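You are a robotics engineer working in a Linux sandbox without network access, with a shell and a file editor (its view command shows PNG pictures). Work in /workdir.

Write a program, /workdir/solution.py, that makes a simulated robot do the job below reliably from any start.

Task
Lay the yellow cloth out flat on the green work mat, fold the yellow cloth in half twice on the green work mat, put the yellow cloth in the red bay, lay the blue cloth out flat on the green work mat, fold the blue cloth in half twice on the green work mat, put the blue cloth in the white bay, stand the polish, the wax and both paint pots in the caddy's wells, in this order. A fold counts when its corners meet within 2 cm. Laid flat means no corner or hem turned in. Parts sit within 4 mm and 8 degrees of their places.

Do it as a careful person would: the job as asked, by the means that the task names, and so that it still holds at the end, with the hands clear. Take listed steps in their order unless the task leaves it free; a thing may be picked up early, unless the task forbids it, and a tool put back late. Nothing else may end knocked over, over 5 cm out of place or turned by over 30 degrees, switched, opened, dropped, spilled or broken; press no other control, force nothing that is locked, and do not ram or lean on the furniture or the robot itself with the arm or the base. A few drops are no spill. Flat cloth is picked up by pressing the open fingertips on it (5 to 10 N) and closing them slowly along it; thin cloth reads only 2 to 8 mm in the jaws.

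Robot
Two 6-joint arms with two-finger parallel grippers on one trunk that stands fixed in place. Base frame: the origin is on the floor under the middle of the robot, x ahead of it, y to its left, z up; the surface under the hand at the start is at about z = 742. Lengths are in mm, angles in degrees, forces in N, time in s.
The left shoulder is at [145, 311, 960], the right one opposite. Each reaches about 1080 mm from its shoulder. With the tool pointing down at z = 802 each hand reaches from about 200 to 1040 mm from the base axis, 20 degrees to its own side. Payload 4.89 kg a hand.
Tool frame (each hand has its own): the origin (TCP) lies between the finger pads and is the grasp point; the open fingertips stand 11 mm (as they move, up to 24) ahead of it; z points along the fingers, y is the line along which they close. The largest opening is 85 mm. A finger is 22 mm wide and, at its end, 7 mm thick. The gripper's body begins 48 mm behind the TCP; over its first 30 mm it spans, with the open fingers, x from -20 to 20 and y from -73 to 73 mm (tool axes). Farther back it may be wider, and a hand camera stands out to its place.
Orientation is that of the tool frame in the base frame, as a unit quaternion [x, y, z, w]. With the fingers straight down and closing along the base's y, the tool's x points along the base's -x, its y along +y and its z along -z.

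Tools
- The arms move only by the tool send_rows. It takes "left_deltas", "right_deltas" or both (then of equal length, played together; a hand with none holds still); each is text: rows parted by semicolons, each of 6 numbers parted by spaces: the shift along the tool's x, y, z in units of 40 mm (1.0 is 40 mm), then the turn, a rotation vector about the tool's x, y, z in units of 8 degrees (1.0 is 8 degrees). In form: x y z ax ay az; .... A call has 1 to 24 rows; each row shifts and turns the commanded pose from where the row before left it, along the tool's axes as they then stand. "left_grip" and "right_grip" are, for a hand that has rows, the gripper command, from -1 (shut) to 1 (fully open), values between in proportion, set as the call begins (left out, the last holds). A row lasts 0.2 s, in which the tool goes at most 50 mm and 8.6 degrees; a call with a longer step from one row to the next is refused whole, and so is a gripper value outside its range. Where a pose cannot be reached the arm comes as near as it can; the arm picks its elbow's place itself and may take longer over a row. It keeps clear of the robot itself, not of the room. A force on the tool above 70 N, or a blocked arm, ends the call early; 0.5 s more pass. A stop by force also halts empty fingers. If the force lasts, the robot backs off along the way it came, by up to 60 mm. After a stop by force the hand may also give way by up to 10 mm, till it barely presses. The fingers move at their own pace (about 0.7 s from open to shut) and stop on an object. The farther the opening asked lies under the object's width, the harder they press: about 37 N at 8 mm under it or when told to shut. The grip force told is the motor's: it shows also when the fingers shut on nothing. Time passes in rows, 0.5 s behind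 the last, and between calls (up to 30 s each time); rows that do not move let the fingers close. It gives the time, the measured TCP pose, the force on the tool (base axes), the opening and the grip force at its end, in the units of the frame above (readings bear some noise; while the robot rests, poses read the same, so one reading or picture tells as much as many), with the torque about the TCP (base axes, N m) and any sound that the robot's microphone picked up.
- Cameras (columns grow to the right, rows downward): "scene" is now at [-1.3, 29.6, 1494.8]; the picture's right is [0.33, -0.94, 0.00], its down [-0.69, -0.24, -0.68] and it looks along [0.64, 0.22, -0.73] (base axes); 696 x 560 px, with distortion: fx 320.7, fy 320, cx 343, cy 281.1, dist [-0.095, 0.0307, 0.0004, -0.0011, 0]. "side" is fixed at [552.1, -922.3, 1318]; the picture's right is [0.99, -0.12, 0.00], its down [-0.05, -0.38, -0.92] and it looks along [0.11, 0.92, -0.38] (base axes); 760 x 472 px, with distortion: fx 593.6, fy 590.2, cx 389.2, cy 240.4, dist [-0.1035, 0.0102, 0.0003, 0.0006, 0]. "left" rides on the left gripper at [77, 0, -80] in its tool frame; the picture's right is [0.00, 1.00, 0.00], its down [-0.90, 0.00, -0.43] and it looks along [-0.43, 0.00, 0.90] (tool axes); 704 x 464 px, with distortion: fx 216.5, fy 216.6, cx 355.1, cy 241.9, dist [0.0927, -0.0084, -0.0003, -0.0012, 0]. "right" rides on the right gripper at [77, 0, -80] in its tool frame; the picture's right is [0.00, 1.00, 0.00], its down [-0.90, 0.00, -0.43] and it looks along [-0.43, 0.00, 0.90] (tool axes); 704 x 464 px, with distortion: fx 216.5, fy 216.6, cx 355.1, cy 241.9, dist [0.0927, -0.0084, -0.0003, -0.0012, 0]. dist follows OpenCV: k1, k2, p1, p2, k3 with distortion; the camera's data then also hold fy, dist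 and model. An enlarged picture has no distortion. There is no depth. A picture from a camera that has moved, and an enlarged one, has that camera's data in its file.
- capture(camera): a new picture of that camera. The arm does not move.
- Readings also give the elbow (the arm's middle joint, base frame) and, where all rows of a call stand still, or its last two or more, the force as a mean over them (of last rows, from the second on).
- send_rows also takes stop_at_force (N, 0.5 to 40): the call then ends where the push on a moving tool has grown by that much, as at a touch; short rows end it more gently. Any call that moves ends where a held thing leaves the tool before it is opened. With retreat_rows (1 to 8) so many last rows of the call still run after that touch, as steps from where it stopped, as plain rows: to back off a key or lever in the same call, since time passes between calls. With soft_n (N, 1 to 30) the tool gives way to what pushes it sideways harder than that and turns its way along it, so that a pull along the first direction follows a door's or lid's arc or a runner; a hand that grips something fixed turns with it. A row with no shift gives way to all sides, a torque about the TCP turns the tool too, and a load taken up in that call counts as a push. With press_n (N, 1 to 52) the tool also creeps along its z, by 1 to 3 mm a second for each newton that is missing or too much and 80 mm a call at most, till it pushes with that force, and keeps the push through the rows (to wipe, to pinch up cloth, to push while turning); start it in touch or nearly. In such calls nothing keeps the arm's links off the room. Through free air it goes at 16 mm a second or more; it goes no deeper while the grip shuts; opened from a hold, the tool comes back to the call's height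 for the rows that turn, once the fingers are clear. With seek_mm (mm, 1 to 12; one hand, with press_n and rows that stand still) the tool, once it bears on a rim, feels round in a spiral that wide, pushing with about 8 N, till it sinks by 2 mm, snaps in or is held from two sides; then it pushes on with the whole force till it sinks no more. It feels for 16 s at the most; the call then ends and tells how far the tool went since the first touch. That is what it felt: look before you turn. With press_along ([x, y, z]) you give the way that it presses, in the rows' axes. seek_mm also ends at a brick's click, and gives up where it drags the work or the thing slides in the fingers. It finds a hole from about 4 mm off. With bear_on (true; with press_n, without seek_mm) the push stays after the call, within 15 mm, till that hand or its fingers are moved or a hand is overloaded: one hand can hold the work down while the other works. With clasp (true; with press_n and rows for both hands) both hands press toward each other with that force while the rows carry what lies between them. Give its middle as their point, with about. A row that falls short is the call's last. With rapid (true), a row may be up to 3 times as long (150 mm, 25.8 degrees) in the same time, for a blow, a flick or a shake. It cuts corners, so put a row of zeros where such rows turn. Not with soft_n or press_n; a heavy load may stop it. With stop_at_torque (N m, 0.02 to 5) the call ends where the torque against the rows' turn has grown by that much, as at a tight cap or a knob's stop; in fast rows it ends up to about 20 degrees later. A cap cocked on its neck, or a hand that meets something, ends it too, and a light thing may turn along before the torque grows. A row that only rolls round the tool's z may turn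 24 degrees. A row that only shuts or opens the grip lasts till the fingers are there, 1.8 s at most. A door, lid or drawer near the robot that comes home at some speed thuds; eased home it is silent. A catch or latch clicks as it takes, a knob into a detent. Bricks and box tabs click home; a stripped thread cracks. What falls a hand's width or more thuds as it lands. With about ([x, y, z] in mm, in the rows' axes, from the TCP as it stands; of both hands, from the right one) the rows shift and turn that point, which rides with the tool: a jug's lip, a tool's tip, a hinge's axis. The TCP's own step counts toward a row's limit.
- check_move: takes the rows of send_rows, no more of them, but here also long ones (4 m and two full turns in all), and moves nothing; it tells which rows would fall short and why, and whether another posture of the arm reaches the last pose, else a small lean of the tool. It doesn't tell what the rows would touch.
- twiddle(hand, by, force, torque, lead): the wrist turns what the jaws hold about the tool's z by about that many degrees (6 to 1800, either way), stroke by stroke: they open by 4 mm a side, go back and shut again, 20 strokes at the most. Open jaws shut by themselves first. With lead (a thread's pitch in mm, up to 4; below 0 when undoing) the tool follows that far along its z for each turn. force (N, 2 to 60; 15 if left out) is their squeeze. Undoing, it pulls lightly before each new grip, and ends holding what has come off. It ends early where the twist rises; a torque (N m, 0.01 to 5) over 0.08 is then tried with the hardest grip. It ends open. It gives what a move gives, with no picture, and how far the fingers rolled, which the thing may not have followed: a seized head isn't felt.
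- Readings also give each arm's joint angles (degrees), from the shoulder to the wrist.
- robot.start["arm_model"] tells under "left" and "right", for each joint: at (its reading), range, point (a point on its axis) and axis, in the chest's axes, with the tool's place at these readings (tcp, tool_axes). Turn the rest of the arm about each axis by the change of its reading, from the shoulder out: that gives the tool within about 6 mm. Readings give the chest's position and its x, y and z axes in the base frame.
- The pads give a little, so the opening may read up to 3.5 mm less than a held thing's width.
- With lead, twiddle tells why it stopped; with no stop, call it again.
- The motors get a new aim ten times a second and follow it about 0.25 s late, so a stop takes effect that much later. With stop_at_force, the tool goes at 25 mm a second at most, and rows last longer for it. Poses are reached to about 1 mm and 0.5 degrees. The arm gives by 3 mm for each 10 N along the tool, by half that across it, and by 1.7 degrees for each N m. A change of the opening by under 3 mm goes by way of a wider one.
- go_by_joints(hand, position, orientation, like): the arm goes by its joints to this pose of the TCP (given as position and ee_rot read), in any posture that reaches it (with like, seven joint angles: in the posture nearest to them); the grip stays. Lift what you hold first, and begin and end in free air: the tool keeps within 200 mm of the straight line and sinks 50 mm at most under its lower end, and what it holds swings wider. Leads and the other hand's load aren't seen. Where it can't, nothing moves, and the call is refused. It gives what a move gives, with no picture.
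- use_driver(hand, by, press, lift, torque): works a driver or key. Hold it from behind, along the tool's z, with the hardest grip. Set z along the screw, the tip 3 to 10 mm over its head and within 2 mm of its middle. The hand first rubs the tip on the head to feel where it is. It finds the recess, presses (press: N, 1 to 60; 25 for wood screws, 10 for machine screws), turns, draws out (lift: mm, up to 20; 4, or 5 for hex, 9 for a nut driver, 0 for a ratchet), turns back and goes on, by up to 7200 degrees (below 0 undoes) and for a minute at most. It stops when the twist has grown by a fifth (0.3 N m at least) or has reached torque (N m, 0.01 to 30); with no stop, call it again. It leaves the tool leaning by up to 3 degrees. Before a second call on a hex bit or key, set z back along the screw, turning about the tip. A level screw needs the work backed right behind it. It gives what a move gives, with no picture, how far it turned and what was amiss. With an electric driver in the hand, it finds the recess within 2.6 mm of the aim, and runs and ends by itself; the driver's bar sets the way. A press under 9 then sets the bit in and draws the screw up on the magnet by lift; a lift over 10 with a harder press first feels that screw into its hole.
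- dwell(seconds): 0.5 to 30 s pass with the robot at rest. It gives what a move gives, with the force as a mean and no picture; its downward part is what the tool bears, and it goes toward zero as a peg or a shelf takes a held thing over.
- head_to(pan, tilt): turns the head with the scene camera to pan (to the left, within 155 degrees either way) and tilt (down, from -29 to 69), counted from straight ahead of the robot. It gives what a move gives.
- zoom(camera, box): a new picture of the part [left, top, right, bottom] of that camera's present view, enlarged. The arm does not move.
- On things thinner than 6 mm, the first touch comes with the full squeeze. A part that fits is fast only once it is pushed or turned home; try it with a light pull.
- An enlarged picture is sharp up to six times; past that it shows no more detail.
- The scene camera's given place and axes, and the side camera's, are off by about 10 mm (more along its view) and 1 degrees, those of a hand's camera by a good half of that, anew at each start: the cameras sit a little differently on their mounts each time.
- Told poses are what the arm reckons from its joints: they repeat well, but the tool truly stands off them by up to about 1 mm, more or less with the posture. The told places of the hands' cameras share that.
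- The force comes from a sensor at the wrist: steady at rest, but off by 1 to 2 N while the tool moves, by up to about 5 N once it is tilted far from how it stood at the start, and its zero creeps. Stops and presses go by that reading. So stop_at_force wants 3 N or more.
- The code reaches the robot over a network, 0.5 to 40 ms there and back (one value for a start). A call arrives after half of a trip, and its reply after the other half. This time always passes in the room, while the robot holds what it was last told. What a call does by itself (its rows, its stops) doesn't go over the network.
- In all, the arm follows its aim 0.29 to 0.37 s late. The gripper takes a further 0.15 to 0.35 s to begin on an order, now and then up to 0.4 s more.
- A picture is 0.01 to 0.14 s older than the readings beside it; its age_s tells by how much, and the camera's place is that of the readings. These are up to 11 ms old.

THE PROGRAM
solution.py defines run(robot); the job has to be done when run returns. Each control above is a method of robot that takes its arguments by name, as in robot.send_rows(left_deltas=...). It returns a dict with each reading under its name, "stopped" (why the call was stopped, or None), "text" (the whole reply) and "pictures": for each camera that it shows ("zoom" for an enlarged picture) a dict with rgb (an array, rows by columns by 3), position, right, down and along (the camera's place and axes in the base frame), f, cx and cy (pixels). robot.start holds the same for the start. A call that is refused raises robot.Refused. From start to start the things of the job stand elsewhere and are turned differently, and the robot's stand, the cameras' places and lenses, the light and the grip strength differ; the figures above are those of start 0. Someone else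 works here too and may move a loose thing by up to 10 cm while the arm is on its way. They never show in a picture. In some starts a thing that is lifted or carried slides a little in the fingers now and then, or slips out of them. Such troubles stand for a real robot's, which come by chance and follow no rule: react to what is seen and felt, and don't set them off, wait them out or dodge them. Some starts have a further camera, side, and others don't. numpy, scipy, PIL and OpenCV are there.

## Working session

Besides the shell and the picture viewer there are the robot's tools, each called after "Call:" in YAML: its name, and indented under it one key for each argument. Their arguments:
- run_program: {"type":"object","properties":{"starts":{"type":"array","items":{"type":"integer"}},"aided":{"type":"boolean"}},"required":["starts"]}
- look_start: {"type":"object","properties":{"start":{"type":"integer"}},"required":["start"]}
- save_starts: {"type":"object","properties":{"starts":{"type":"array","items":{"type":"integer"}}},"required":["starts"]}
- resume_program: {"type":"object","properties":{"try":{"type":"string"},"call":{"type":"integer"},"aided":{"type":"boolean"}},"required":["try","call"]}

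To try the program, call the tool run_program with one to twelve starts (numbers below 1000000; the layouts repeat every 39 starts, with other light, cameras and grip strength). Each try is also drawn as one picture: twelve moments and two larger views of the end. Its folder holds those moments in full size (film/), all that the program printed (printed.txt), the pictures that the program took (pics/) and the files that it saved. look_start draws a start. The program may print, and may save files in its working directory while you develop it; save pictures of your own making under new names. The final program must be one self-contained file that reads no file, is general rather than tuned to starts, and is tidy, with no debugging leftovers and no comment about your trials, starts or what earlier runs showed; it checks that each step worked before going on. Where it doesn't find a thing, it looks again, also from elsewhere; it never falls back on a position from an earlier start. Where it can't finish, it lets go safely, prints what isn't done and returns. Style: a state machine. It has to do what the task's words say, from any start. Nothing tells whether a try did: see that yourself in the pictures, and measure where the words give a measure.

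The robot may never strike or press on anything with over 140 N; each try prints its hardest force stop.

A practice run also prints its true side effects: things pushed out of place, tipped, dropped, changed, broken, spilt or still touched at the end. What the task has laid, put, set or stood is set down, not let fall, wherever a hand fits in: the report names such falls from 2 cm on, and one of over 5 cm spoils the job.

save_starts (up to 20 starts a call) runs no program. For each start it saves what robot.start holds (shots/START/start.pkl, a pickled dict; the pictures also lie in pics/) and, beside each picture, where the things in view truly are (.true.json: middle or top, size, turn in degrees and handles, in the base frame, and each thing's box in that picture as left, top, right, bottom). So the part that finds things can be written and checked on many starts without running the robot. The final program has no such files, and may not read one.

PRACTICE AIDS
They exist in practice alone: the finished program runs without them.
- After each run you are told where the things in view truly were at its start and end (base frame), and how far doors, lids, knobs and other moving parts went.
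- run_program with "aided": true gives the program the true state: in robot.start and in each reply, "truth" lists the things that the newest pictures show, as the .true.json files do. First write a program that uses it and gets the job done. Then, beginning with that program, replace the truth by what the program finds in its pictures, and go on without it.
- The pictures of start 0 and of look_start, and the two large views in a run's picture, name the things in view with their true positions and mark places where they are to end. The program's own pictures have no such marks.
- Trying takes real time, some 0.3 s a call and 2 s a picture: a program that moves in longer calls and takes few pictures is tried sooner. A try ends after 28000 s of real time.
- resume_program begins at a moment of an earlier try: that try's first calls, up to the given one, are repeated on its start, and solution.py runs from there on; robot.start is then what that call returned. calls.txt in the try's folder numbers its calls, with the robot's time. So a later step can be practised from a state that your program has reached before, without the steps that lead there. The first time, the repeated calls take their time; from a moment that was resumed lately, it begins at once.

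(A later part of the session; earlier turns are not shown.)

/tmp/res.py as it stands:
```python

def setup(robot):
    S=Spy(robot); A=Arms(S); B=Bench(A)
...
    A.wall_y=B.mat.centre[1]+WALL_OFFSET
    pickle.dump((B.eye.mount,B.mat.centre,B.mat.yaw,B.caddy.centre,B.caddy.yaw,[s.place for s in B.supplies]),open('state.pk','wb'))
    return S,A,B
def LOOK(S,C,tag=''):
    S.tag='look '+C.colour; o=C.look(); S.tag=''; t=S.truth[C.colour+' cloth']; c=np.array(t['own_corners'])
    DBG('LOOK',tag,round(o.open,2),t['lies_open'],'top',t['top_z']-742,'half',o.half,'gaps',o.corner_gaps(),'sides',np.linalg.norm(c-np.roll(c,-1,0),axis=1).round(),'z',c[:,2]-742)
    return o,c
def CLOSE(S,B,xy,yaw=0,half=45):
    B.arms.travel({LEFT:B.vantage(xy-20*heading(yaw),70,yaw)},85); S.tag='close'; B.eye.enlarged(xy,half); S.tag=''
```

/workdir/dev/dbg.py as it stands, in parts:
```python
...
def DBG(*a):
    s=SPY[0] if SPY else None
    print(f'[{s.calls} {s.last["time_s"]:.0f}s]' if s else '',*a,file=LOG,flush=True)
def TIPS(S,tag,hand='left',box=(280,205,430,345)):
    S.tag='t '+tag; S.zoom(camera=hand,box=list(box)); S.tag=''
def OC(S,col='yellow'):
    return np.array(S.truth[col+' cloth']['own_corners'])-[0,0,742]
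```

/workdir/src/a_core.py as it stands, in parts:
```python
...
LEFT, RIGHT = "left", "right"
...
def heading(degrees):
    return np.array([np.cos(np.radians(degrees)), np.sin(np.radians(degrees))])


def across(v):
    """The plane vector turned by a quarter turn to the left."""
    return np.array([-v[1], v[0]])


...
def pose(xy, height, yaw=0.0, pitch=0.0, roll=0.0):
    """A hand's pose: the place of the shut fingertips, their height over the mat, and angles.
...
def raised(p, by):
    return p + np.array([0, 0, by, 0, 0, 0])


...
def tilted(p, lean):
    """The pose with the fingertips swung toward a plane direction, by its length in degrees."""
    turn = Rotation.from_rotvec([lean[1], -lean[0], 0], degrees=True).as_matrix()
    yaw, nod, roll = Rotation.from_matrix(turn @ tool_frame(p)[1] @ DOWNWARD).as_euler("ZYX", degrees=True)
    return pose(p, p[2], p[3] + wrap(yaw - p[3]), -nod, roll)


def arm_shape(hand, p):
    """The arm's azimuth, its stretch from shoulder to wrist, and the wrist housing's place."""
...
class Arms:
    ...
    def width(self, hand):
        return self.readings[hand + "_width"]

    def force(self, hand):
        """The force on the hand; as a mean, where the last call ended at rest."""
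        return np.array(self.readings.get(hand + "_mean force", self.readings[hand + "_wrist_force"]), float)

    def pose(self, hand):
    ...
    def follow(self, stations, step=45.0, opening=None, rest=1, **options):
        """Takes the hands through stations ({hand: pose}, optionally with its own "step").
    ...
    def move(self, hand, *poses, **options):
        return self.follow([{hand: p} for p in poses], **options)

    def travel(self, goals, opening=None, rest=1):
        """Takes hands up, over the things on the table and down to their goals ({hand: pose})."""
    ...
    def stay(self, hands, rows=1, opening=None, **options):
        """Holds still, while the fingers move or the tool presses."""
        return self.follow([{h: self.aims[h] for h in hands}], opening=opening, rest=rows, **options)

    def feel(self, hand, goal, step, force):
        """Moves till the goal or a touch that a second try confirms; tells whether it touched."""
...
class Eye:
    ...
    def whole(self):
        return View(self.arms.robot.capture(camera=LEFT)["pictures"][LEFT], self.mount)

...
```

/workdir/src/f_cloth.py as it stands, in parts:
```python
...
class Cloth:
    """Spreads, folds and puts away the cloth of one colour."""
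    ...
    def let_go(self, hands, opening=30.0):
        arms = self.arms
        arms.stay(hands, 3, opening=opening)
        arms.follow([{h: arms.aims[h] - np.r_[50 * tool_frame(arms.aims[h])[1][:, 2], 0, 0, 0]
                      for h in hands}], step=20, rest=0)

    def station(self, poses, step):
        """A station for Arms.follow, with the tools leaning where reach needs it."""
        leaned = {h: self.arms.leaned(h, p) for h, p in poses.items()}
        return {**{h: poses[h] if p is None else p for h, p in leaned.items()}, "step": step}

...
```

```bash
cd /workdir && cat src/e_bench.py && cat dev/dbg.py dev/mk.sh dev/res.py dev/e14.py dev/e15.py dev/e12.py dev/e8.py
```

```text
# ---------------------------------------------------------------- the bench and its supplies

class Supply:
    def __init__(self, kind, well_y):
        self.kind, self.well_y = kind, well_y
        self.place = None
        self.stowed = False


class Bench:
    """Knows where the mat, the caddy and the supplies are, and handles the supplies."""

    def __init__(self, arms):
        self.arms = arms
        self.eye = Eye(arms)
        self.mat = self.caddy = None
        self.supplies = [Supply(kind, y) for kind, y in WELLS]

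    def vantage(self, xy, height, yaw=0.0):
        p = self.arms.leaned(LEFT, pose(xy, height, yaw))
        if p is None:
            raise Setback("no place to look from")
        return p

    def overviews(self):
        views = []
        for offset, height, yaw in (((30, 120), 320, 0), ((20, 90), 320, 75), ((120, 140), 220, 0),
                                    ((20, 40), 320, -75), ((0, -130), 200, -90)):
            self.arms.travel({LEFT: self.vantage(self.mat.at(offset), height, yaw), RIGHT: RIGHT_REST}, 85)
            views.append(self.eye.whole())
        return views

    def survey(self):
        """Finds the mat, calibrates the camera on it, and finds the caddy and the supplies."""
        robot = self.arms.robot
        self.mat = find_mat(View(robot.capture(camera="scene")["pictures"]["scene"]))
        for pan in (15, 40, -15):
            if self.mat is None:
                self.arms.travel({RIGHT: RIGHT_REST})
                robot.head_to(pan=pan, tilt=50)
                self.mat = find_mat(View(robot.capture(camera="scene")["pictures"]["scene"]))
        if self.mat is None:
            raise Setback("the mat is not to be seen")
        pictures = [view.picture for view in self.overviews()]
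        self.eye.mount, self.mat, agreement = calibrate(pictures, self.mat)
        if agreement < 0.7:
            raise Setback("the pictures of the mat disagree")
        self.arms.wall_y = self.mat.centre[1] + WALL_OFFSET
        views = [View(picture, self.eye.mount) for picture in pictures]
        self.locate_caddy(views[::-1], Frame(self.mat.at(CADDY_OFFSET), self.mat.yaw))
        self.locate_supplies(views)

    def locate_caddy(self, views, near):
        for view in views:
            caddy = find_caddy(view, near)
            if caddy is not None:
                self.caddy = caddy
                return
        raise Setback("the caddy is not to be seen")

    def loose(self):
        """The supplies that are known to stand outside the caddy."""
        return [s for s in self.supplies if not s.stowed and s.place is not None]

    def locate_supplies(self, views):
        taken = [(self.caddy.at([0, y]), 35) for _, y in WELLS]
        for supply in self.supplies:
            if not supply.stowed:
                supply.place = find_supply(views, supply.kind, self.mat.at([90, 150]), (310, 300), 1.5, taken)
                if supply.place is not None:
                    taken.append((supply.place, supply.kind.radius))

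    def level(self, xy):
        """The height of the surface there: the caddy's floor, the mat or the table."""
        if (np.abs(self.caddy.offsets(xy)) < CADDY_HALF).all():
            return CADDY_FLOOR
        return 0.0 if (np.abs(self.mat.offsets(xy)) < MAT_HALF).all() else -2.0

    def sight(self, kind, near, yaw, half=25):
        """Looks closely for such a thing standing near a place."""
        foot = self.level(near)
        top = foot + kind.height
        self.arms.travel({LEFT: self.vantage(near, top + 80, yaw)}, 85)
        view = self.eye.enlarged(near, half + kind.lid + 12, top)
        lifted = kind._replace(height=top, band_height=kind.band_height + foot)
        return find_supply([view], lifted, near, half, 0.7)

    def grips(self, supply, goal=None):
        """The pose to take a supply with most room for the fingers, and the same at the goal."""
        others = [s for s in self.loose() if s is not supply]
        choices = []
        for yaw in range(-120, 91, 15):
            ends = [pose(xy, self.level(xy) + supply.kind.grip + lift, yaw)
                    for lift in (0, 55) for xy in (supply.place, supply.place if goal is None else goal)]
            ends = self.arms.pitched(LEFT, ends, 24)
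            if ends is None:
                continue
            jaws = supply.place + np.outer([-1, 1], heading(yaw + 90)) * (supply.kind.radius + 28)
            gaps = [gap_to_segment(s.place, *jaws) - s.kind.radius for s in others]
            gaps.extend((np.abs(self.caddy.offsets(jaws)) - CADDY_HALF).max(axis=1))
            choices.append((min(gaps + [35]) - 0.6 * abs(ends[0][4]) - 0.02 * abs(yaw), ends[:2]))
        return max(choices, key=lambda choice: choice[0])[1] if choices else None

    def take(self, supply, goal=None):
        """Grips a supply where a last look finds it; returns the poses that grips() gives."""
        kind = supply.kind
        ends = self.grips(supply, goal)
        if ends is None:
            raise Setback(f"the {kind.name} is out of reach")
        supply.place = self.sight(kind, supply.place, ends[0][3])
        if supply.place is None:
            raise Setback(f"the {kind.name} is no longer where it was")
        grip = np.r_[supply.place, ends[0][2:]]
        self.arms.move(LEFT, raised(grip, kind.height - kind.grip + 10), opening=2 * kind.radius + 22)
        if self.arms.feel(LEFT, grip, 5, 5):
            raise Setback(f"the fingers met something beside the {kind.name}")
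        self.arms.stay([LEFT], 2, opening=2 * kind.radius - 10)
        if not self.holds(kind):
            raise Setback(f"the fingers missed the {kind.name}")
        return grip, ends[1]

    def holds(self, kind):
        return abs(self.arms.width(LEFT) + 1 - 2 * kind.radius) < 4

    def carry_height(self, supply, start, goal):
        """How high a supply's foot must be to pass over what stands along a straight way."""
        tops = [s.kind.height for s in self.loose() if s is not supply
                and gap_to_segment(s.place, start, goal) < s.kind.radius + supply.kind.radius + 24]
        way = np.linspace(start, goal, 30)
        if (np.abs(self.caddy.offsets(way)) < CADDY_HALF + supply.kind.radius + 15).all(axis=1).any():
            tops.append(CADDY_TOP + 14)
        return max(tops, default=0) + 8

    def let_go(self, kind):
        self.arms.stay([LEFT], 2, opening=2 * kind.radius + 14)
        self.arms.move(LEFT, raised(self.arms.pose(LEFT), kind.height - kind.grip + 12), step=20)

    def in_the_way(self):
        return [s for s in self.loose() if self.mat.offsets(s.place)[0] - s.kind.radius < WORK_FAR]

    def set_down(self, supply, offsets):
        """Stands a supply at the first of these places on the mat that is free and in reach."""
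        spot = next((p for p in self.mat.at(offsets)
                     if all(norm(s.place - p) > 72 for s in self.loose() if s is not supply)
                     and self.arms.pitched(LEFT, [pose(p, 80)], 16) and self.grips(supply, p)), None)
        if spot is None:
            raise Setback(f"no room for the {supply.kind.name}")
        grip, goal = self.take(supply, spot)
        lift = self.carry_height(supply, supply.place, spot)
        supply.place = None
        self.arms.follow([{LEFT: raised(grip, lift), "step": 20}, {LEFT: raised(goal, lift)},
                          {LEFT: raised(goal, 5), "step": 20}], step=30)
        self.arms.feel(LEFT, raised(goal, -1), 2, 4)
        at = self.arms.pose(LEFT)
        self.let_go(supply.kind)
        supply.place = self.sight(supply.kind, spot, goal[3])
        if supply.place is None:
            raise Setback(f"the {supply.kind.name} does not stand where it was put")
        aside = turned(supply.place - at[:2], -goal[3])
        DBG('  e', aside, goal[3:5])
        if norm(aside) < 4:
            self.eye.mount[0] -= 0.4 * aside[1]

    def park(self, supply):
        """Stands a supply behind the part of the mat that the cloths need."""
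        def cost(offset):
            spot = self.mat.at(offset)
            return 2 * self.carry_height(supply, supply.place, spot) + 0.1 * norm(spot - supply.place) - offset[0]

        self.set_down(supply, sorted(itertools.product((275, 255, 240, 225), range(-130, 191, 80)), key=cost))

    def stow(self, supply):
        """Stands a supply in its well."""
        arms, kind, yaw = self.arms, supply.kind, self.caddy.yaw + 90
        gate = self.caddy.at([75, CADDY_HALF[1] + 70])
        upright = self.grips(supply)
        if upright is None or upright[0][4]:
            self.set_down(supply, self.mat.offsets(gate) + [[0, 0], [0, 80], [-80, 0], [-80, 80]])
        well = self.caddy.at([0, supply.well_y])
        arms.travel({LEFT: self.vantage(well, CADDY_TOP + 80, yaw)}, 85)
        well = find_well(self.eye.enlarged(well, 45, CADDY_TOP), kind, well, 12)
        if well is None:
            raise Setback(f"the well for the {kind.name} is not to be seen")
        self.caddy.centre += well - self.caddy.at([0, supply.well_y])
        grip = self.take(supply)[0]
        ahead = (grip - arms.pose(LEFT))[:2] @ heading(grip[3])
        low = kind.grip + self.carry_height(supply, grip[:2], gate)
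        high = max(low, kind.grip + CADDY_TOP + 20)
        supply.place = None
        arms.follow([{LEFT: pose(grip, low, grip[3]), "step": 20}, {LEFT: pose(gate, low, grip[3])},
                     {LEFT: pose(gate, low, yaw)}, {LEFT: pose(gate, high, yaw)},
                     {LEFT: pose(self.caddy.at([75, supply.well_y]), high, yaw)},
                     {LEFT: pose(well, high, yaw)}], step=35)
        self.insert(kind, pose(well - ahead * heading(yaw), kind.grip + CADDY_FLOOR, yaw))
        self.let_go(kind)
        seen = self.sight(kind, well, yaw, 6)
        DBG('  seen', None if seen is None else seen - well)
        if seen is None or norm(seen - well) > 4:
            raise Setback(f"the {kind.name} does not stand in its well")
        supply.stowed = True

    def insert(self, kind, seated):
        """Lowers the held supply into a well, trying places round about while it meets the rim."""
        tries = [(1.8 * (i + j % 2 / 2), 1.5 * j) for i in range(-4, 5) for j in range(-1, 2)]
        for offset in sorted(tries, key=lambda o: np.hypot(o[0], 1.5 * o[1])):
            goal = shifted(seated, turned(offset, seated[3]))
            self.arms.move(LEFT, raised(goal, CADDY_TOP + 3), step=10)
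            self.arms.feel(LEFT, goal, 2.5, 5)
            DBG('  ins', self.arms.pose(LEFT) - seated, self.arms.force(LEFT))
            if self.arms.pose(LEFT)[2] < seated[2] + 9:
                return
            self.arms.move(LEFT, raised(self.arms.pose(LEFT), 4), step=10, rest=0)
        raise Setback(f"the {kind.name} does not go into its well")

import pickle, time
np.set_printoptions(suppress=True, precision=1, linewidth=200)
class Spy:
    """dev wrapper: counts calls, keeps truth, saves pictures"""
    def __init__(s, robot):
        SPY.append(s); s._r=robot; s.start=robot.start; s.Refused=robot.Refused; s.calls=0; s.truth={}; s.last=dict(robot.start); s.pots=[]
        s._note(robot.start,'start')
        if 'left_position' not in s.start:
            s.start=dict(s.dwell(seconds=0.5))
    def _note(s,rep,name):
        s.last.update(rep)
        T=rep.get('truth') or []
        for t in T: s.truth[t['name']]=t
        if T: s.pots=[t for t in T if t['name']=='paint pot'] or s.pots
        for c,p in (rep.get('pictures') or {}).items():
            d=dict(p); d['rgb']=cv2.imencode('.png',np.ascontiguousarray(p['rgb'][...,::-1]))[1]
            d['truth']=dict(s.truth); d['pots']=s.pots; d['tag']=getattr(s,'tag','') if 'tag' in s.__dict__ else ''
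            d['readings']={k:v for k,v in s.last.items() if k.startswith(('left_','right_','time'))}
            pickle.dump(d,open(f'c{s.calls:04d}_{c}.pkl','wb'))
    def __getattr__(s,n):
        f=getattr(s._r,n)
        def g(**kw):
            rep=f(**kw); s.calls+=1; s._note(rep,n)
            if n=='send_rows':
                o={k:v for k,v in kw.items() if 'deltas' not in k}
                for h in HANDS:
                    if h+'_deltas' in kw:
                        r=np.array([x.split() for x in kw[h+'_deltas'].split(';')],float)
                        print(s.calls,rep['time_s'],h[0],len(r),r[:,:3].sum(0)*40,o,'->',np.array(rep[h+'_position'])-[0,0,766],'F',rep[h+'_wrist_force'],'m',rep.get(h+'_mean force',[0,0,'-'])[2],'w',rep[h+'_width'],(rep['stopped'] or '')[:60],file=TRACE,flush=True)
                x=[l for l in rep['text'].split('\n') if l and not l.startswith(('left_','right_','chest','head','time','stops so')) and 'joints allow' not in l and 'as was asked' not in l]
                if x: DBG('      TEXT',x)
            return rep
        return g
    def st(s,h,tag=''):
        L=s.last; print(tag,'c',s.calls,'t',L['time_s'],h[0],L[h+'_position'],'F',L[h+'_wrist_force'],'w',L[h+'_width'])
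    def cl(s,n='yellow cloth',tag=''):
        t=s.truth[n]; print('   ',tag,'c',s.calls,np.array(t['own_corners']).astype(int).tolist(),t['lies_open'],t['top_z']); return np.array(t['own_corners'])
LOG=open('log.txt','w')
SPY=[]; TRACE=open('trace.txt','w')
def DBG(*a):
    s=SPY[0] if SPY else None
    print(f'[{s.calls} {s.last["time_s"]:.0f}s]' if s else '',*a,file=LOG,flush=True)
def TIPS(S,tag,hand='left',box=(280,205,430,345)):
    S.tag='t '+tag; S.zoom(camera=hand,box=list(box)); S.tag=''
def OC(S,col='yellow'):
    return np.array(S.truth[col+' cloth']['own_corners'])-[0,0,742]
#!/bin/bash
cd /workdir; cat src/*.py dev/dbg.py "$@" > solution.py; python3 -m pyflakes solution.py 2>/dev/null | head; python3 -c "import ast;ast.parse(open('/workdir/solution.py').read())"; date
import sys,pickle,numpy as np
st=pickle.load(open(f'/workdir/runs/{sys.argv[1]}/state.pk','rb'))
L=lambda v:None if v is None else np.round(v,3).tolist()
open('/tmp/res.py','w').write(f'''
def setup(robot):
    S=Spy(robot); A=Arms(S); B=Bench(A)
    B.eye.mount=np.array({L(st[0])}); B.mat=Frame({L(st[1])},{st[2]}); B.caddy=Frame({L(st[3])},{st[4]})
    for s,p in zip(B.supplies,{[L(p) for p in st[5]]}): s.place=np.array(p)
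    A.wall_y=B.mat.centre[1]+WALL_OFFSET
    pickle.dump((B.eye.mount,B.mat.centre,B.mat.yaw,B.caddy.centre,B.caddy.yaw,[s.place for s in B.supplies]),open('state.pk','wb'))
    return S,A,B
def LOOK(S,C,tag=''):
    S.tag='look '+C.colour; o=C.look(); S.tag=''; t=S.truth[C.colour+' cloth']; c=np.array(t['own_corners'])
    DBG('LOOK',tag,round(o.open,2),t['lies_open'],'top',t['top_z']-742,'half',o.half,'gaps',o.corner_gaps(),'sides',np.linalg.norm(c-np.roll(c,-1,0),axis=1).round(),'z',c[:,2]-742)
    return o,c
def CLOSE(S,B,xy,yaw=0,half=45):
    B.arms.travel({{LEFT:B.vantage(xy-20*heading(yaw),70,yaw)}},85); S.tag='close'; B.eye.enlarged(xy,half); S.tag=''
''')
def nudge(A,h,p,by,push=0.8):
    lo=11*np.sin(np.radians(abs(p[4])))
    A.move(h,raised(p,30),raised(p,7+lo),rest=0); A.feel(h,raised(p,-5),2,3)
    q=raised(A.aims[h],-push); A.move(h,q,shifted(q,by),step=3,rest=2); A.move(h,raised(A.aims[h],25),rest=0)
def run(robot):
    S,A,B=setup(robot); C=Cloth(B,'yellow')
    o,c=LOOK(S,C); f=heading(o.frame.yaw+90); s=-across(f)
    near=lambda p:o.rim[np.linalg.norm(o.rim-p,axis=1).argmin()]
    N=near(o.frame.centre-66*s); O=near(o.frame.centre+66*s); yaw=o.frame.yaw; DBG(N,O,yaw)
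    g={RIGHT:pose(N+11*s,0,yaw,20),LEFT:pose(O-9*s,0,yaw,-20)}
    DBG(S.check_move(**A._deltas({h:[A.aims[h],raised(g[h],115),g[h]] for h in HANDS}))['text'])
    A.travel({h:raised(g[h],30) for h in HANDS},30); S.tag='a'; B.eye.enlarged(N,50)
    nudge(A,RIGHT,shifted(g[RIGHT],8*s),9*s); DBG('nudged',OC(S).ravel()); B.eye.enlarged(N,50)
    C.pinch(g); TIPS(S,'shut'); TIPS(S,'shut',RIGHT); DBG(OC(S).ravel())
    def st(way): return [C.station({h:tilted(pose(g[h][:2]-x*f,hh,g[h][3],g[h][4]),tr*30*f) for h in g},16) for x,hh,tr in way]
    back=60
    A.follow(st(((0,135,0),(-back,135,0))),rest=3); DBG('up',OC(S).ravel(),*[(A.width(h),A.force(h)) for h in g]); S.tag='up'; C.bench.eye.whole()
    A.follow(st([(x-back,hh,tr) for x,hh,tr in ((15,115,0),(50,90,0.4),(100,50,1),(135,22,1),(150,13,1))]),rest=1); DBG('over',*[(A.width(h),A.force(h),A.pose(h)) for h in g])
    C.let_go(list(g))
    o,c=LOOK(S,C,'fold2'); DBG(OC(S).ravel())
    CLOSE(S,B,c[1,:2],-45); CLOSE(S,B,o.frame.centre-60*s-60*f,45)
def run(robot):
    S,A,B=setup(robot); C=Cloth(B,'yellow')
    o,c=LOOK(S,C); f=heading(o.frame.yaw+90); s=-across(f)
    near=lambda p:o.rim[np.linalg.norm(o.rim-p,axis=1).argmin()]
    yaw=o.frame.yaw; A.move(LEFT,pose([520,620],250)); h=RIGHT
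    ret=lambda w:np.interp(w,[25,40,60,85],[0,1.4,4.8,13])
    def trial(p,op,n,push,tag):
        A.move(h,raised(p,30),raised(p,10),opening=op,rest=0); A.feel(h,raised(p,-15),2,3); z=A.pose(h)[2]; A.move(h,raised(A.aims[h],-push),rest=0); last=op; F=[]
        for w in np.linspace(op,0,n+1)[1:]:
            A.move(h,raised(A.aims[h],ret(last)-ret(w)),opening=w,rest=1); last=w; F.append(A.force(h)[2])
            if 10<w<32: TIPS(S,tag,h)
        DBG(tag,z,F,A.width(h)); A.move(h,raised(A.aims[h],22),step=10); TIPS(S,'lift',h)
        A.move(h,raised(p,7),rest=0); A.stay([h],1,opening=60); A.move(h,raised(p,40),rest=0); DBG(OC(S).ravel())
    N=near(o.frame.centre-66*s+30*f); trial(pose(N+22*s,0,yaw,20),60,4,2,'60 7N')
    N=near(o.frame.centre-66*s-60*f); trial(pose(N+22*s,0,yaw,20),45,3,4.5,'45 15N')
    A.move(h,pose([450,100],150,30)); LOOK(S,C)
def midfold(C,g,f,back=60,top=135,lean=35):
    A=C.arms; S=A.robot; C.pinch(g); TIPS(S,'shut'); DBG(OC(S).ravel())
    def st(way): return [C.station({h:tilted(pose(g[h][:2]+x*f,hh,g[h][3]),-tr*lean*f) for h in g},16) for x,hh,tr in way]
    A.follow(st(((0,top,0),(-back,top,0))),rest=3); DBG('up',OC(S).ravel()); S.tag='up'; C.bench.eye.whole()
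    A.follow(st([(x-back,hh,tr) for x,hh,tr in ((15,115,0),(50,90,0.4),(100,50,1),(135,20,1),(150,10,1))]),rest=1); DBG('over',*[(A.width(h),A.force(h),A.pose(h)) for h in g])
    C.let_go(list(g))
def run(robot):
    S,A,B=setup(robot); C=Cloth(B,'yellow')
    c=OC(S)[:,:2]; c[1]=[660,469]
    g={}
    for h,a,b,oth in ((LEFT,2,1,3),(RIGHT,3,0,2)):
        f=unit(c[b]-c[a]); s=unit(c[oth]-c[a])
        g[h]=pose((c[a]+c[b])/2+12*s,0,bearing(f)-90*OUTWARD[h])
    midfold(C,g,f)
    o,c=LOOK(S,C,'fold1'); DBG(OC(S).ravel())
    f=heading(o.frame.yaw+90)
    midfold(C,{LEFT:pose(o.frame.centre,0,o.frame.yaw)},f)
    o,c=LOOK(S,C,'fold2'); DBG(OC(S).ravel())
    CLOSE(S,B,c[1,:2])
def safe_release(A):
    hs=[h for h in HANDS if A.pose(h)[2]<330 and A.width(h)<60]
    if hs: A.stay(hs,3,opening=max(A.width(h) for h in hs)+22)
def park_all(S,A,B):
    fails=0
    while fails<5:
        try:
            if any(s.place is None and not s.stowed for s in B.supplies): B.locate_supplies(B.overviews()); DBG('relocated',[s.place for s in B.supplies])
            todo=sorted(B.in_the_way(),key=lambda s:(s.kind is not POLISH,-s.place[0]))
            if not todo: break
            B.park(todo[0])
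        except Setback as e:
            fails+=1; DBG('SETBACK',e,A.pose(LEFT),A.width(LEFT)); A.stay([LEFT],2,opening=min(85,A.width(LEFT)+15))
def run(robot):
    S=Spy(robot); A=Arms(S); B=Bench(A)
    B.survey(); park_all(S,A,B)
    pickle.dump((B.eye.mount,B.mat.centre,B.mat.yaw,B.caddy.centre,B.caddy.yaw,[s.place for s in B.supplies]),open('state.pk','wb'))
    C=Cloth(B,'yellow'); n=0
    for it in range(9):
        try:
            S.tag='look'
            o=C.look() if it else None
            if o is None or B.mat.offsets(o.frame.centre)[1]>300:
                o=C.look((-60,340),190,300); g=C.choose_point(np.array([0,-1.])); DBG('fetch',g); C.trail(g); continue
            DBG('LOOK',round(o.open,2),S.truth['yellow cloth']['lies_open'],S.truth['yellow cloth']['top_z'],o.half,o.corner_gaps())
            if o.open>0.93: break
            g=C.choose_pair()
            if g is None: g=C.choose_point(np.array([0,-1.])); DBG('trail',g); C.trail(g)
            else: DBG('spread',g[LEFT],g[RIGHT]); C.spread(g)
        except Setback as e:
            DBG('SETBACK',e,*[(A.pose(h),A.width(h)) for h in HANDS]); safe_release(A)
```

```bash
cd /workdir && cat src/b_survey.py src/c_things.py; cat dev/log.sh dev/tagged.py dev/looks.py dev/ed.py; ls runs | tail -30; cat /tmp/res.py | head -12
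```

```text
# ---------------------------------------------------------------- colours

HUES = {"red": (-18, 18, 0.45), "yellow": (38, 80, 0.5), "green": (100, 168, 0.14),
        "teal": (165, 200, 0.3), "blue": (184, 228, 0.34)}       # from, to, least saturation
MAT_COLOUR = np.array([0.74, 1.0, 0.86])


def colour_mask(rgb, colour, strictness=1.0):
    hue, saturation, value = cv2.split(cv2.cvtColor(rgb.astype(np.float32), cv2.COLOR_RGB2HSV))
    low, high, least = HUES[colour]
    return ((hue - low) % 360 < high - low) & (saturation > least * strictness) & (value > 25)


def balanced(rgb):
    """The picture without its colour cast, judged by the mat."""
    mat = rgb[colour_mask(rgb, "green")]
    if len(mat) < 2000:
        return rgb.astype(np.float32)
    seen = np.median(mat, axis=0)
    return (rgb * (MAT_COLOUR * seen[1] / seen)).astype(np.float32)


def grid(centre, half, pitch):
    """Plane points round a centre: rows go along x, columns along y."""
    half = np.broadcast_to(half, 2)
    axes = [c + pitch * np.arange(-int(h / pitch), int(h / pitch) + 1) for c, h in zip(centre, half)]
    return np.stack(np.meshgrid(*axes, indexing="ij"), axis=-1)


def largest_patch(mask):
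    count, labels, stats, _ = cv2.connectedComponentsWithStats(mask.astype(np.uint8))
    return labels == 1 + stats[1:, cv2.CC_STAT_AREA].argmax() if count > 1 else labels > 0


def peak(profiles):
    """Each row's highest value and its place, to a fraction of a sample."""
    at = np.clip(profiles.argmax(axis=1), 1, profiles.shape[1] - 2)
    a, b, c = (profiles[np.arange(len(profiles)), at + k] for k in (-1, 0, 1))
    return b, at + np.clip((c - a) / 2 / np.maximum(2 * b - a - c, 1e-9), -1, 1)


# ---------------------------------------------------------------- the mat

class Frame:
    """The place and turn of something that lies on the table."""

    def __init__(self, centre, yaw=0.0):
        self.centre, self.yaw = np.array(centre, float), float(yaw)

    def at(self, offsets):
        return self.centre + turned(offsets, self.yaw)

    def offsets(self, points):
        return turned(np.asarray(points, float) - self.centre, -self.yaw)


def find_mat(view):
    """The mat's rough place, from a picture of the whole table."""
    pitch = 5.0
    points = grid([700, 100], [650, 900], pitch)
    top = view.sample(at_height(points, 0))
    found = (colour_mask(top, "green") | colour_mask(top, "red")).astype(np.float32)
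    cover = cv2.blur(found, tuple((2 * MAT_HALF[::-1] / pitch).astype(int)),
                     borderType=cv2.BORDER_CONSTANT)
    if cover.max() < 0.4:
        return None
    return Frame(points[cover > 0.99 * cover.max()].mean(axis=0))


def mat_edge_pixels(view, mat, reach):
    """Pixels on the mat's edges, each with its edge's outward normal in the mat's frame."""
    steps = np.linspace(-reach - 8, reach + 8, int(2 * reach + 17))
    pixels, normals = [], []
    for normal in np.array([[1.0, 0], [-1, 0], [0, 1]]):
        along = np.linspace(-0.96, 0.96, 60)[:, None] * across(normal)
        lines = ((normal + along) * MAT_HALF)[:, None] + steps[:, None] * normal
        points = at_height(mat.at(lines), 0)
        rgb = view.sample(points).astype(np.float32)
        green = cv2.GaussianBlur(rgb[..., 1] - (rgb[..., 0] + rgb[..., 2]) / 2, (9, 1), 1.5)
        at = np.clip(peak(-np.gradient(green, axis=1))[1], 7, len(steps) - 8)
        rows, inner, outer = np.arange(len(at)), at.astype(int) - 6, at.astype(int) + 7
        is_mat, shown = colour_mask(rgb, "green"), view.shows(points)
        good = (is_mat[rows, inner] & ~is_mat[rows, outer] & shown[rows, inner] & shown[rows, outer]
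                & (np.abs(steps[0] + at) < reach))
        edge = lines[:, 0] + at[:, None] * normal
        pixels.append(view.pixels(at_height(mat.at(edge[good]), 0)))
        normals.append(np.tile(normal, (good.sum(), 1)))
    return np.concatenate(pixels), np.concatenate(normals)


def calibrate(pictures, mat):
    """Fits the hand camera's mount and the mat's frame to the mat's edges in several pictures.

    Returns both, and the share of the edge points that agree with them.
    """
    fit = np.r_[np.zeros(6), mat.centre, mat.yaw]
    for reach in (60, 25, 8, 5):
        edges = [mat_edge_pixels(View(p, fit[:6]), Frame(fit[6:8], fit[8]), reach) for p in pictures]

        def misses(x):
            frame = Frame(x[6:8], x[8])
            gaps = [((frame.offsets(View(p, x[:6]).ground(pixels)) - normals * MAT_HALF)
                     * normals).sum(axis=1) for p, (pixels, normals) in zip(pictures, edges)]
            return np.concatenate(gaps + [x[:3] / 4, x[3:6] / 0.5])

        fit = least_squares(misses, fit, loss="soft_l1" if reach > 10 else "cauchy",
                            f_scale=reach / 10).x
    agreeing = np.abs(misses(fit)) < 1.5
    return fit[:6], Frame(fit[6:8], fit[8]), agreeing.sum() / max(len(agreeing), 200)


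# ---------------------------------------------------------------- the caddy and its supplies

Kind = namedtuple("Kind", "name radius height lid grip band band_height")
POLISH = Kind("polish", 16.5, 88.0, 9.7, 30.0, "blue", 35.0)
WAX = Kind("wax", 22.0, 36.0, 22.0, 20.0, "green", 14.0)
POT = Kind("paint pot", 12.5, 40.0, 11.4, 20.0, "teal", 24.0)

CADDY_OFFSET = np.array([13.0, -192.0])         # where it usually stands in the mat's frame
CADDY_HALF = np.array([202.0, 88.0])
CADDY_TOP, CADDY_FLOOR = 20.0, 4.0
BAYS = {"yellow": np.array([-114.0, 0.0]), "blue": np.array([114.0, 0.0])}
BAY_HALF = 83.0
WELLS = ((POLISH, 58.5), (WAX, -56.3), (POT, -13.8), (POT, 19.1))


def ring_score(image, radius):
    """For each pixel, how well the image's edges follow a circle round it (1 at best)."""
    level = np.log(cv2.GaussianBlur(image.astype(np.float32), (0, 0), 0.8) + 20)
    slope = cv2.Sobel(level, -1, 1, 0) + 1j * cv2.Sobel(level, -1, 0, 1)
    field = (slope ** 2).sum(axis=-1) / ((np.abs(slope) ** 2).sum(axis=-1) + 0.25)
    span = np.arange(-int(radius) - 3, int(radius) + 4)
    spot = span + 1j * span[:, None]
    ring = np.exp(-0.5 * (np.abs(spot) - radius) ** 2)
    kernel = ring / ring.sum() * np.exp(2j * np.angle(spot))
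    return sum(cv2.filter2D(part(field).astype(np.float32), -1, part(kernel).astype(np.float32))
               for part in (np.real, np.imag))


def disc_mean(values, radius):
    disc = cv2.getStructuringElement(cv2.MORPH_ELLIPSE, (2 * int(radius) + 1,) * 2)
    return cv2.filter2D(values.astype(np.float32), -1, disc / disc.sum())


def supply_score(view, kind, points, pitch):
    """How well the picture fits such a thing standing at each point, and where it can tell."""
    tops = at_height(points, kind.height)
    top = view.sample(tops)
    _, saturation, value = cv2.split(cv2.cvtColor(top.astype(np.float32), cv2.COLOR_RGB2HSV))
    if kind.name == POLISH.name:
        lid_like = value < 55
    else:
        lid_like = (saturation < 0.3) & ~colour_mask(top, "green") & (value > 50)
    score = np.maximum(ring_score(top, kind.lid / pitch), 0) * disc_mean(lid_like, 0.85 * kind.lid / pitch)
    toward = view.place[:2] - points
    distance = np.linalg.norm(toward, axis=-1, keepdims=True) + 1e-6
    side = view.sample(at_height(points + kind.radius * toward / distance, kind.band_height))
    banded = disc_mean(colour_mask(side, kind.band), 2 / pitch)
    aslant = np.clip(((distance[..., 0] - kind.radius) / (view.place[2] - MAT_Z) - 0.12) / 0.15, 0, 1)
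    score *= 1 - 0.55 * aslant * (1 - np.minimum(2 * banded, 1))
    return score, disc_mean(view.shows(tops), kind.lid / pitch + 2) > 0.99


def summit(score, points, pitch):
    """The place of a score's highest hill."""
    near = np.linalg.norm(points - points.reshape(-1, 2)[score.argmax()], axis=-1) < 4 * pitch
    weight = np.maximum(score - 0.8 * score.max(), 0) * near
    return (points * weight[..., None]).sum(axis=(0, 1)) / weight.sum()


def find_supply(views, kind, centre, half, pitch, taken=()):
    """Where near the centre a thing of that kind stands, outside the taken (place, radius) discs."""
    points = grid(centre, np.add(half, kind.lid + 5), pitch)
    scores, shown = map(np.array, zip(*(supply_score(v, kind, points, pitch) for v in views)))
    score = (scores * shown).sum(axis=0) / np.maximum(shown.sum(axis=0), min(len(views), 2))
    for place, radius in taken:
        score[np.linalg.norm(points - place, axis=-1) < radius + 0.6 * kind.radius] = 0
    return summit(score, points, pitch) if score.max() > 0.25 else None


def find_well(view, kind, near, half):
    """The mouth of the empty well for that kind."""
    pitch = 0.5
    points = grid(near, half + kind.radius + 5, pitch)
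    score = ring_score(view.sample(at_height(points, CADDY_TOP - 1)), (kind.radius + 1) / pitch)
    score[np.linalg.norm(points - near, axis=-1) > half] = 0
    return summit(score, points, pitch) if score.max() > 0.2 else None


def find_caddy(view, near):
    """The frame of the caddy with its wells empty: roughly by the red bay, then by the wells."""
    points = grid(near.at(BAYS["yellow"]), 220, 2.0)
    red = colour_mask(view.sample(at_height(points, CADDY_TOP / 2)), "red")
    red = cv2.morphologyEx(red.astype(np.uint8), cv2.MORPH_OPEN, np.ones((3, 3))) > 0
    bay = largest_patch(disc_mean(red, 25) > 0.01) & red
    if bay.sum() < 300:
        return None
    centre, _, angle = cv2.minAreaRect(points[bay].astype(np.float32))
    yaw = near.yaw + wrap(angle - near.yaw, 90)
    rough = Frame(centre - turned(BAYS["yellow"], yaw), yaw)
    wells = [find_well(view, kind, rough.at([0, y]), 15) for kind, y in WELLS[:2]]
    if wells[0] is None or wells[1] is None:
        return None
    yaw = bearing(wells[0] - wells[1]) - 90
    caddy = Frame(wells[0] - turned([0, WELLS[0][1]], yaw), yaw)
    return caddy if norm(caddy.at([0, WELLS[1][1]]) - wells[1]) < 4 else None
#!/bin/bash
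for r in /workdir/runs/$1*; do echo "== $(basename $r)"; sed 's/np.float64(\([^)]*\))/\1/g; s/array(\([^)]*\))/\1/g; s/\. /  /g; s/\.,/,/g; s/\.\]/]/g; s/  */ /g; s/\(\.[0-9][0-9]\)[0-9]*/\1/g' $r/log.txt | grep -E "${2:-.}" | cut -c1-${3:-220}; done
exec(open('/workdir/dev/sol.py').read())
r,cols,scale=sys.argv[1],int(sys.argv[2]),float(sys.argv[3]); lo,hi=(int(sys.argv[4]),int(sys.argv[5])) if len(sys.argv)>4 else (3,9999)
ims=[];lab=[]
for f in sorted(glob.glob(f'/workdir/runs/{r}*/c*.pkl')):
    d=load(f); c=int(f.split('/c')[-1][:4])
    if lo<=c<=hi and (len(sys.argv)<7 or d['tag'].startswith(sys.argv[6])): ims.append(d['rgb'][...,::-1]); lab.append(f"c{c} {d['tag']}")
cv2.imwrite('/tmp/m.png',montage(ims,cols,scale,lab)); print(len(ims))
exec(open('/workdir/dev/sol.py').read())
# usage: looks.py prefix cols scale [first last]
ims=[];lab=[]
cols,scale=int(sys.argv[2]),float(sys.argv[3]); lo,hi=(int(sys.argv[4]),int(sys.argv[5])) if len(sys.argv)>4 else (0,9999)
for r in [r for p in sys.argv[1].split(',') for r in ([p] if os.path.isdir('/workdir/runs/'+p) else runs(p))]:
    st=pickle.load(open(f'/workdir/runs/{r}/state.pk','rb'))
    for f in sorted(glob.glob(f'/workdir/runs/{r}/c*zoom.pkl')):
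        d=load(f); c=int(f[-13:-9])
        if not d['tag'].startswith('look') or not lo<=c<=hi: continue
        col='blue' if 'blue' in d['tag'] else 'yellow'; t=d['truth'].get(col+' cloth')
        T=d['truth'] if t else {'green work mat':{'top':list(st[1])},col+' cloth':{'own_corners':[]}}
        v=View(d,st[0]); ctr=t['centre'][:2] if t else v.ground(v.size/2)
        if not t:
            rim=cloth_rim(v,col,ctr,330,Frame(st[3],st[4]))
            if rim is not None: ctr=(rim.max(0)+rim.min(0))/2
        im,o=draw_outline(v,col,ctr,int(os.environ.get('HALF',190)),T,scale)
        ims.append(im); lab.append(f"s{r.split('start')[1]} c{c} {t['lies_open'] if t else ''} {o and o.open or 0:.2f}")
cv2.imwrite('/tmp/m.png',montage(ims,cols,1,lab)); print(len(ims))
def sub(f,a,b,n=1):
    f='/workdir/src/'+f if not f.startswith('/') else f
    s=open(f).read(); assert a in s,(f,a); open(f,'w').write(s.replace(a,b,n))
def between(f,a,b,new):
    f='/workdir/src/'+f if not f.startswith('/') else f
    s=open(f).read(); i=s.index(a); j=s.index(b,i+1) if b else len(s); open(f,'w').write(s[:i]+new+s[j:])
011_start18
011_start31
011_start37
011_start9
012_start31
012_start37
012_start9
013_start12
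013_start2
013_start3
013_start7
014_start12
015_start12
016_start12
017_start12
018_start12
019_start12
020_start12
021_start12
022_start12
023_start12
024_start12
025_start12
026_start12
027_start12
028_start12
029_start12
030_start12
031_start12
032_start12

def setup(robot):
    S=Spy(robot); A=Arms(S); B=Bench(A)
    B.eye.mount=np.array([1.359, -0.773, 6.597, -0.252, -0.295, 0.013]); B.mat=Frame([490.197, 294.852],0.020426535947295633); B.caddy=Frame([502.471, 103.986],-0.1388501674158249)
    for s,p in zip(B.supplies,[[765.313, 485.566], [765.893, 244.898], [765.331, 325.329], [765.498, 405.191]]): s.place=np.array(p)
    A.wall_y=B.mat.centre[1]+WALL_OFFSET
    pickle.dump((B.eye.mount,B.mat.centre,B.mat.yaw,B.caddy.centre,B.caddy.yaw,[s.place for s in B.supplies]),open('state.pk','wb'))
    return S,A,B
def LOOK(S,C,tag=''):
    S.tag='look '+C.colour; o=C.look(); S.tag=''; t=S.truth[C.colour+' cloth']; c=np.array(t['own_corners'])
    DBG('LOOK',tag,round(o.open,2),t['lies_open'],'top',t['top_z']-742,'half',o.half,'gaps',o.corner_gaps(),'sides',np.linalg.norm(c-np.roll(c,-1,0),axis=1).round(),'z',c[:,2]-742)
    return o,c
```

View /workdir/start0/pics/000_scene.png

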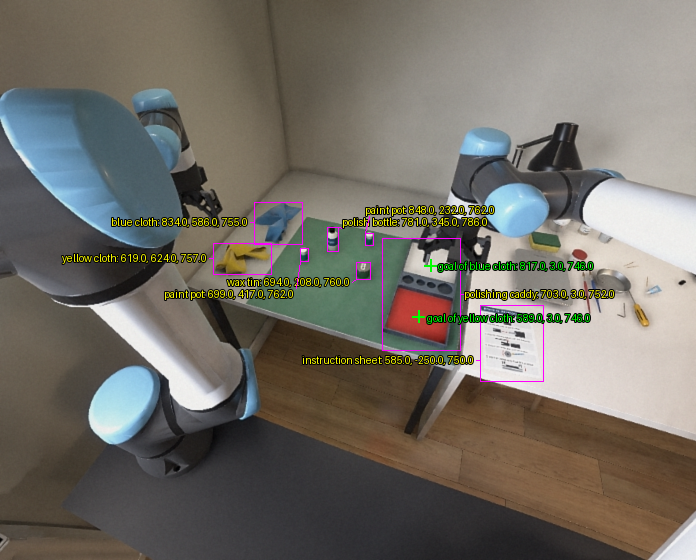

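```bash
cd /workdir && cat > dev/e16.py <<'EOF'
ret=lambda w:np.interp(w,[25,40,60,85],[0,1.4,4.8,13])
def wide(S,A,h,p,op=60,n=4,push=2):
    A.travel({h:raised(p,55)},op,rest=0); A.move(h,raised(p,16),rest=0); A.feel(h,raised(p,-15),2,3); z=A.pose(h)[2]; A.move(h,raised(A.aims[h],-push),rest=0); last=op; F=[]
    for w in np.linspace(op,0,n+1)[1:]:
        A.move(h,raised(A.aims[h],ret(last)-ret(w)),opening=w,rest=1); last=w; F.append(A.force(h)[2])
        if w<32: TIPS(S,'w',h)
    DBG('wide',arm_shape(h,p)[1],z,F,A.width(h))
def run(robot):
    S,A,B=setup(robot); C=Cloth(B,'yellow')
    o,c=LOOK(S,C); f=heading(o.frame.yaw+90); s=-across(f); yaw=o.frame.yaw; DBG(o.frame.centre,OC(S).ravel())
    g=pose(o.frame.centre-8*s,0,yaw)
    wide(S,A,LEFT,g); DBG(OC(S).ravel())
    def st(way): return [C.station({LEFT:tilted(pose(g[:2]+x*f,hh,g[3]),-tr*35*f)},16) for x,hh,tr in way]
    back=60
    A.follow(st(((0,135,0),(-back,135,0))),rest=3); DBG('up',OC(S).ravel(),A.width(LEFT)); S.tag='up'; B.eye.whole()
    A.follow(st([(x-back,hh,tr) for x,hh,tr in ((15,105,0),(50,82,0.4),(95,45,1),(125,20,1),(135,12,1))]),rest=1); DBG('over',A.width(LEFT),A.force(LEFT))
    TIPS(S,'over')
    C.let_go([LEFT])
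    o,c=LOOK(S,C,'fold2'); DBG(OC(S).ravel())
    CLOSE(S,B,c[1,:2],-45,60); CLOSE(S,B,o.frame.centre-60*s+60*f,0,60)
EOF
dev/mk.sh /tmp/res.py dev/e16.py
```

```text
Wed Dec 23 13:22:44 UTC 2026
```

Call:
resume_program:
  try: "028_start12"
  call: 127
  aided: true

```text
start 12: the program ran to its end; ended at 273 s after 27 calls; force stops 0; side effects: none; picture: runs/033_start12/film.png
truly, at the start (base frame, mm): yellow cloth middle [425.0, 711.0, 754.0], its own corners [[379.0, 789.0, 741.0], [395.0, 702.0, 741.0], [444.0, 616.0, 741.0], [548.0, 722.0, 744.0]], 32% lying open; green work mat top [490.0, 295.0, 742.0], turned -90.0 degrees; red bay top [389.0, 103.0, 746.0], turned -90.0 degrees; blue cloth middle [694.0, 679.0, 755.0], its own corners [[597.0, 716.0, 749.0], [680.0, 655.0, 741.0], [820.0, 611.0, 741.0], [679.0, 782.0, 745.0]], 38% lying open; white bay top [617.0, 103.0, 746.0], turned -90.0 degrees; polish bottle middle [427.0, 443.0, 786.0], turned 62.0 degrees; wax tin middle [425.0, 355.0, 760.0], turned 136.0 degrees; paint pot middle [649.0, 417.0, 762.0], turned -49.0 degrees; paint pot middle [522.0, 295.0, 762.0], turned -166.0 degrees; polishing caddy middle [503.0, 103.0, 752.0], turned -90.0 degrees; instruction sheet middle [385.0, -150.0, 750.0], its own corners [[273.0, -87.0, 750.0], [288.0, -235.0, 750.0], [497.0, -213.0, 750.0], [482.0, -66.0, 750.0]], 100% lying open
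truly, at the end (base frame, mm): yellow cloth middle [561.0, 391.0, 749.0], its own corners [[506.0, 310.0, 747.0], [509.0, 353.0, 752.0], [489.0, 356.0, 743.0], [502.0, 338.0, 754.0]], 28% lying open; green work mat top [490.0, 295.0, 742.0], turned -90.0 degrees; red bay top [389.0, 103.0, 746.0], turned -90.0 degrees; blue cloth middle [694.0, 679.0, 755.0], its own corners [[597.0, 716.0, 749.0], [680.0, 655.0, 741.0], [820.0, 611.0, 741.0], [679.0, 782.0, 745.0]], 38% lying open; white bay top [617.0, 103.0, 746.0], turned -90.0 degrees; polish bottle middle [765.0, 485.0, 784.0], turned 62.0 degrees; wax tin middle [766.0, 245.0, 758.0], turned 136.0 degrees; paint pot middle [766.0, 405.0, 760.0], turned -49.0 degrees; paint pot middle [766.0, 325.0, 760.0], turned -166.0 degrees; instruction sheet middle [385.0, -150.0, 750.0], its own corners [[273.0, -87.0, 750.0], [288.0, -235.0, 750.0], [497.0, -213.0, 750.0], [482.0, -66.0, 750.0]], 100% lying open; polishing caddy middle [503.0, 103.0, 752.0], turned -90.0 degrees
```

```bash
cd /workdir && dev/log.sh 033; rm -f /tmp/m.png; python3 dev/tagged.py 033 4 0.5
```

```text
== 033_start12
[3 239s] LOOK 0.53 0.5 top 12.0 half [ 66.2 131.8] gaps [7.9 6.4 4.4 4.9] sides [233 36 248 13] z [1 1 6 2]
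[3 239s] [563 359.9] [492 234 1 532 464 1 512 494 6 491 247 2]
[15 254s] wide 383.28 -3.39 [4.5, 3.6, 7.1, 6.98] 2.4
[15 254s] [493 247 6 530 444 1 506 463 9 493 268 3]
[16 258s] up [503 300 4 511 303 49 490 328 41 503 302 31] 2.4
[18 262s] over 2.4 [0.3 0.6 0.5]
[23 268s] LOOK fold2 0.3 0.28 top 30.0 half [69.6 77.8] gaps [18.1 14.1 11.6 13.9] sides [43 22 25 29] z [ 5 10 1 12]
[23 268s] [506 310 5 509 353 10 489 356 1 502 338 12]
9
```

View /tmp/m.png

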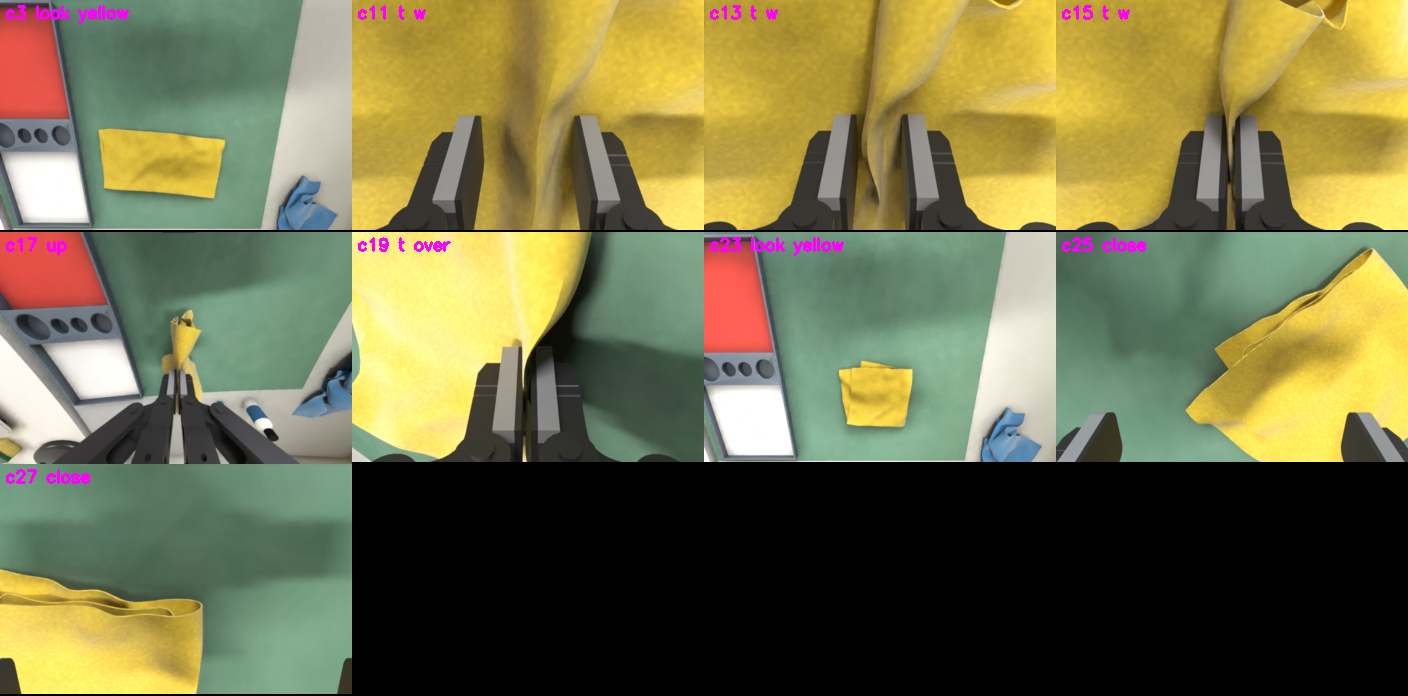

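```bash
cd /workdir && cat > dev/e17.py <<'EOF'
ret=lambda w:np.interp(w,[25,40,60,85],[0,1.4,4.8,13])
def wide(S,A,h,p,op=60,n=4,push=2,tag=''):
    lo=11*np.sin(np.radians(abs(p[4])))
    A.travel({h:raised(p,55)},op,rest=0); A.move(h,raised(p,12+lo),rest=0); A.feel(h,raised(p,-15),2,3); z=A.pose(h)[2]; A.move(h,raised(A.aims[h],-push),rest=0); last=op; F=[]
    for w in np.linspace(op,0,n+1)[1:]:
        A.move(h,raised(A.aims[h],ret(last)-ret(w)),opening=w,rest=1); last=w; F.append(A.force(h)[2])
    DBG('wide',tag,h,p[4],op,n,push,'str',arm_shape(h,p)[1],'z',z+ret(op)-lo,F,'W',A.width(h))
def trial(S,A,h,p,*a):
    wide(S,A,h,p,*a); A.move(h,raised(A.aims[h],20),step=10); TIPS(S,str(A.width(h)),h); DBG('    lifted',A.width(h))
    A.move(h,raised(p,9),rest=0); A.stay([h],1,opening=50); A.move(h,raised(p,40),rest=0)
def run(robot):
    S,A,B=setup(robot); C=Cloth(B,'yellow')
    o,c=LOOK(S,C); f=heading(o.frame.yaw+90); s=-across(f); yaw=o.frame.yaw; m=o.frame.centre
    trial(S,A,LEFT,pose(m+90*f,0,yaw,-20),40,3,2)
    A.move(LEFT,pose([520,620],250))
    trial(S,A,RIGHT,pose(m+30*f,0,yaw,20),40,3,3)
    trial(S,A,RIGHT,pose(m-30*f,0,yaw,0),40,3,4)
    trial(S,A,RIGHT,pose(m-90*f,0,yaw,0),40,8,3)
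    A.move(RIGHT,pose([450,100],150,30)); LOOK(S,C)
EOF
dev/mk.sh /tmp/res.py dev/e17.py
```

```text
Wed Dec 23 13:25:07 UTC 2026
```

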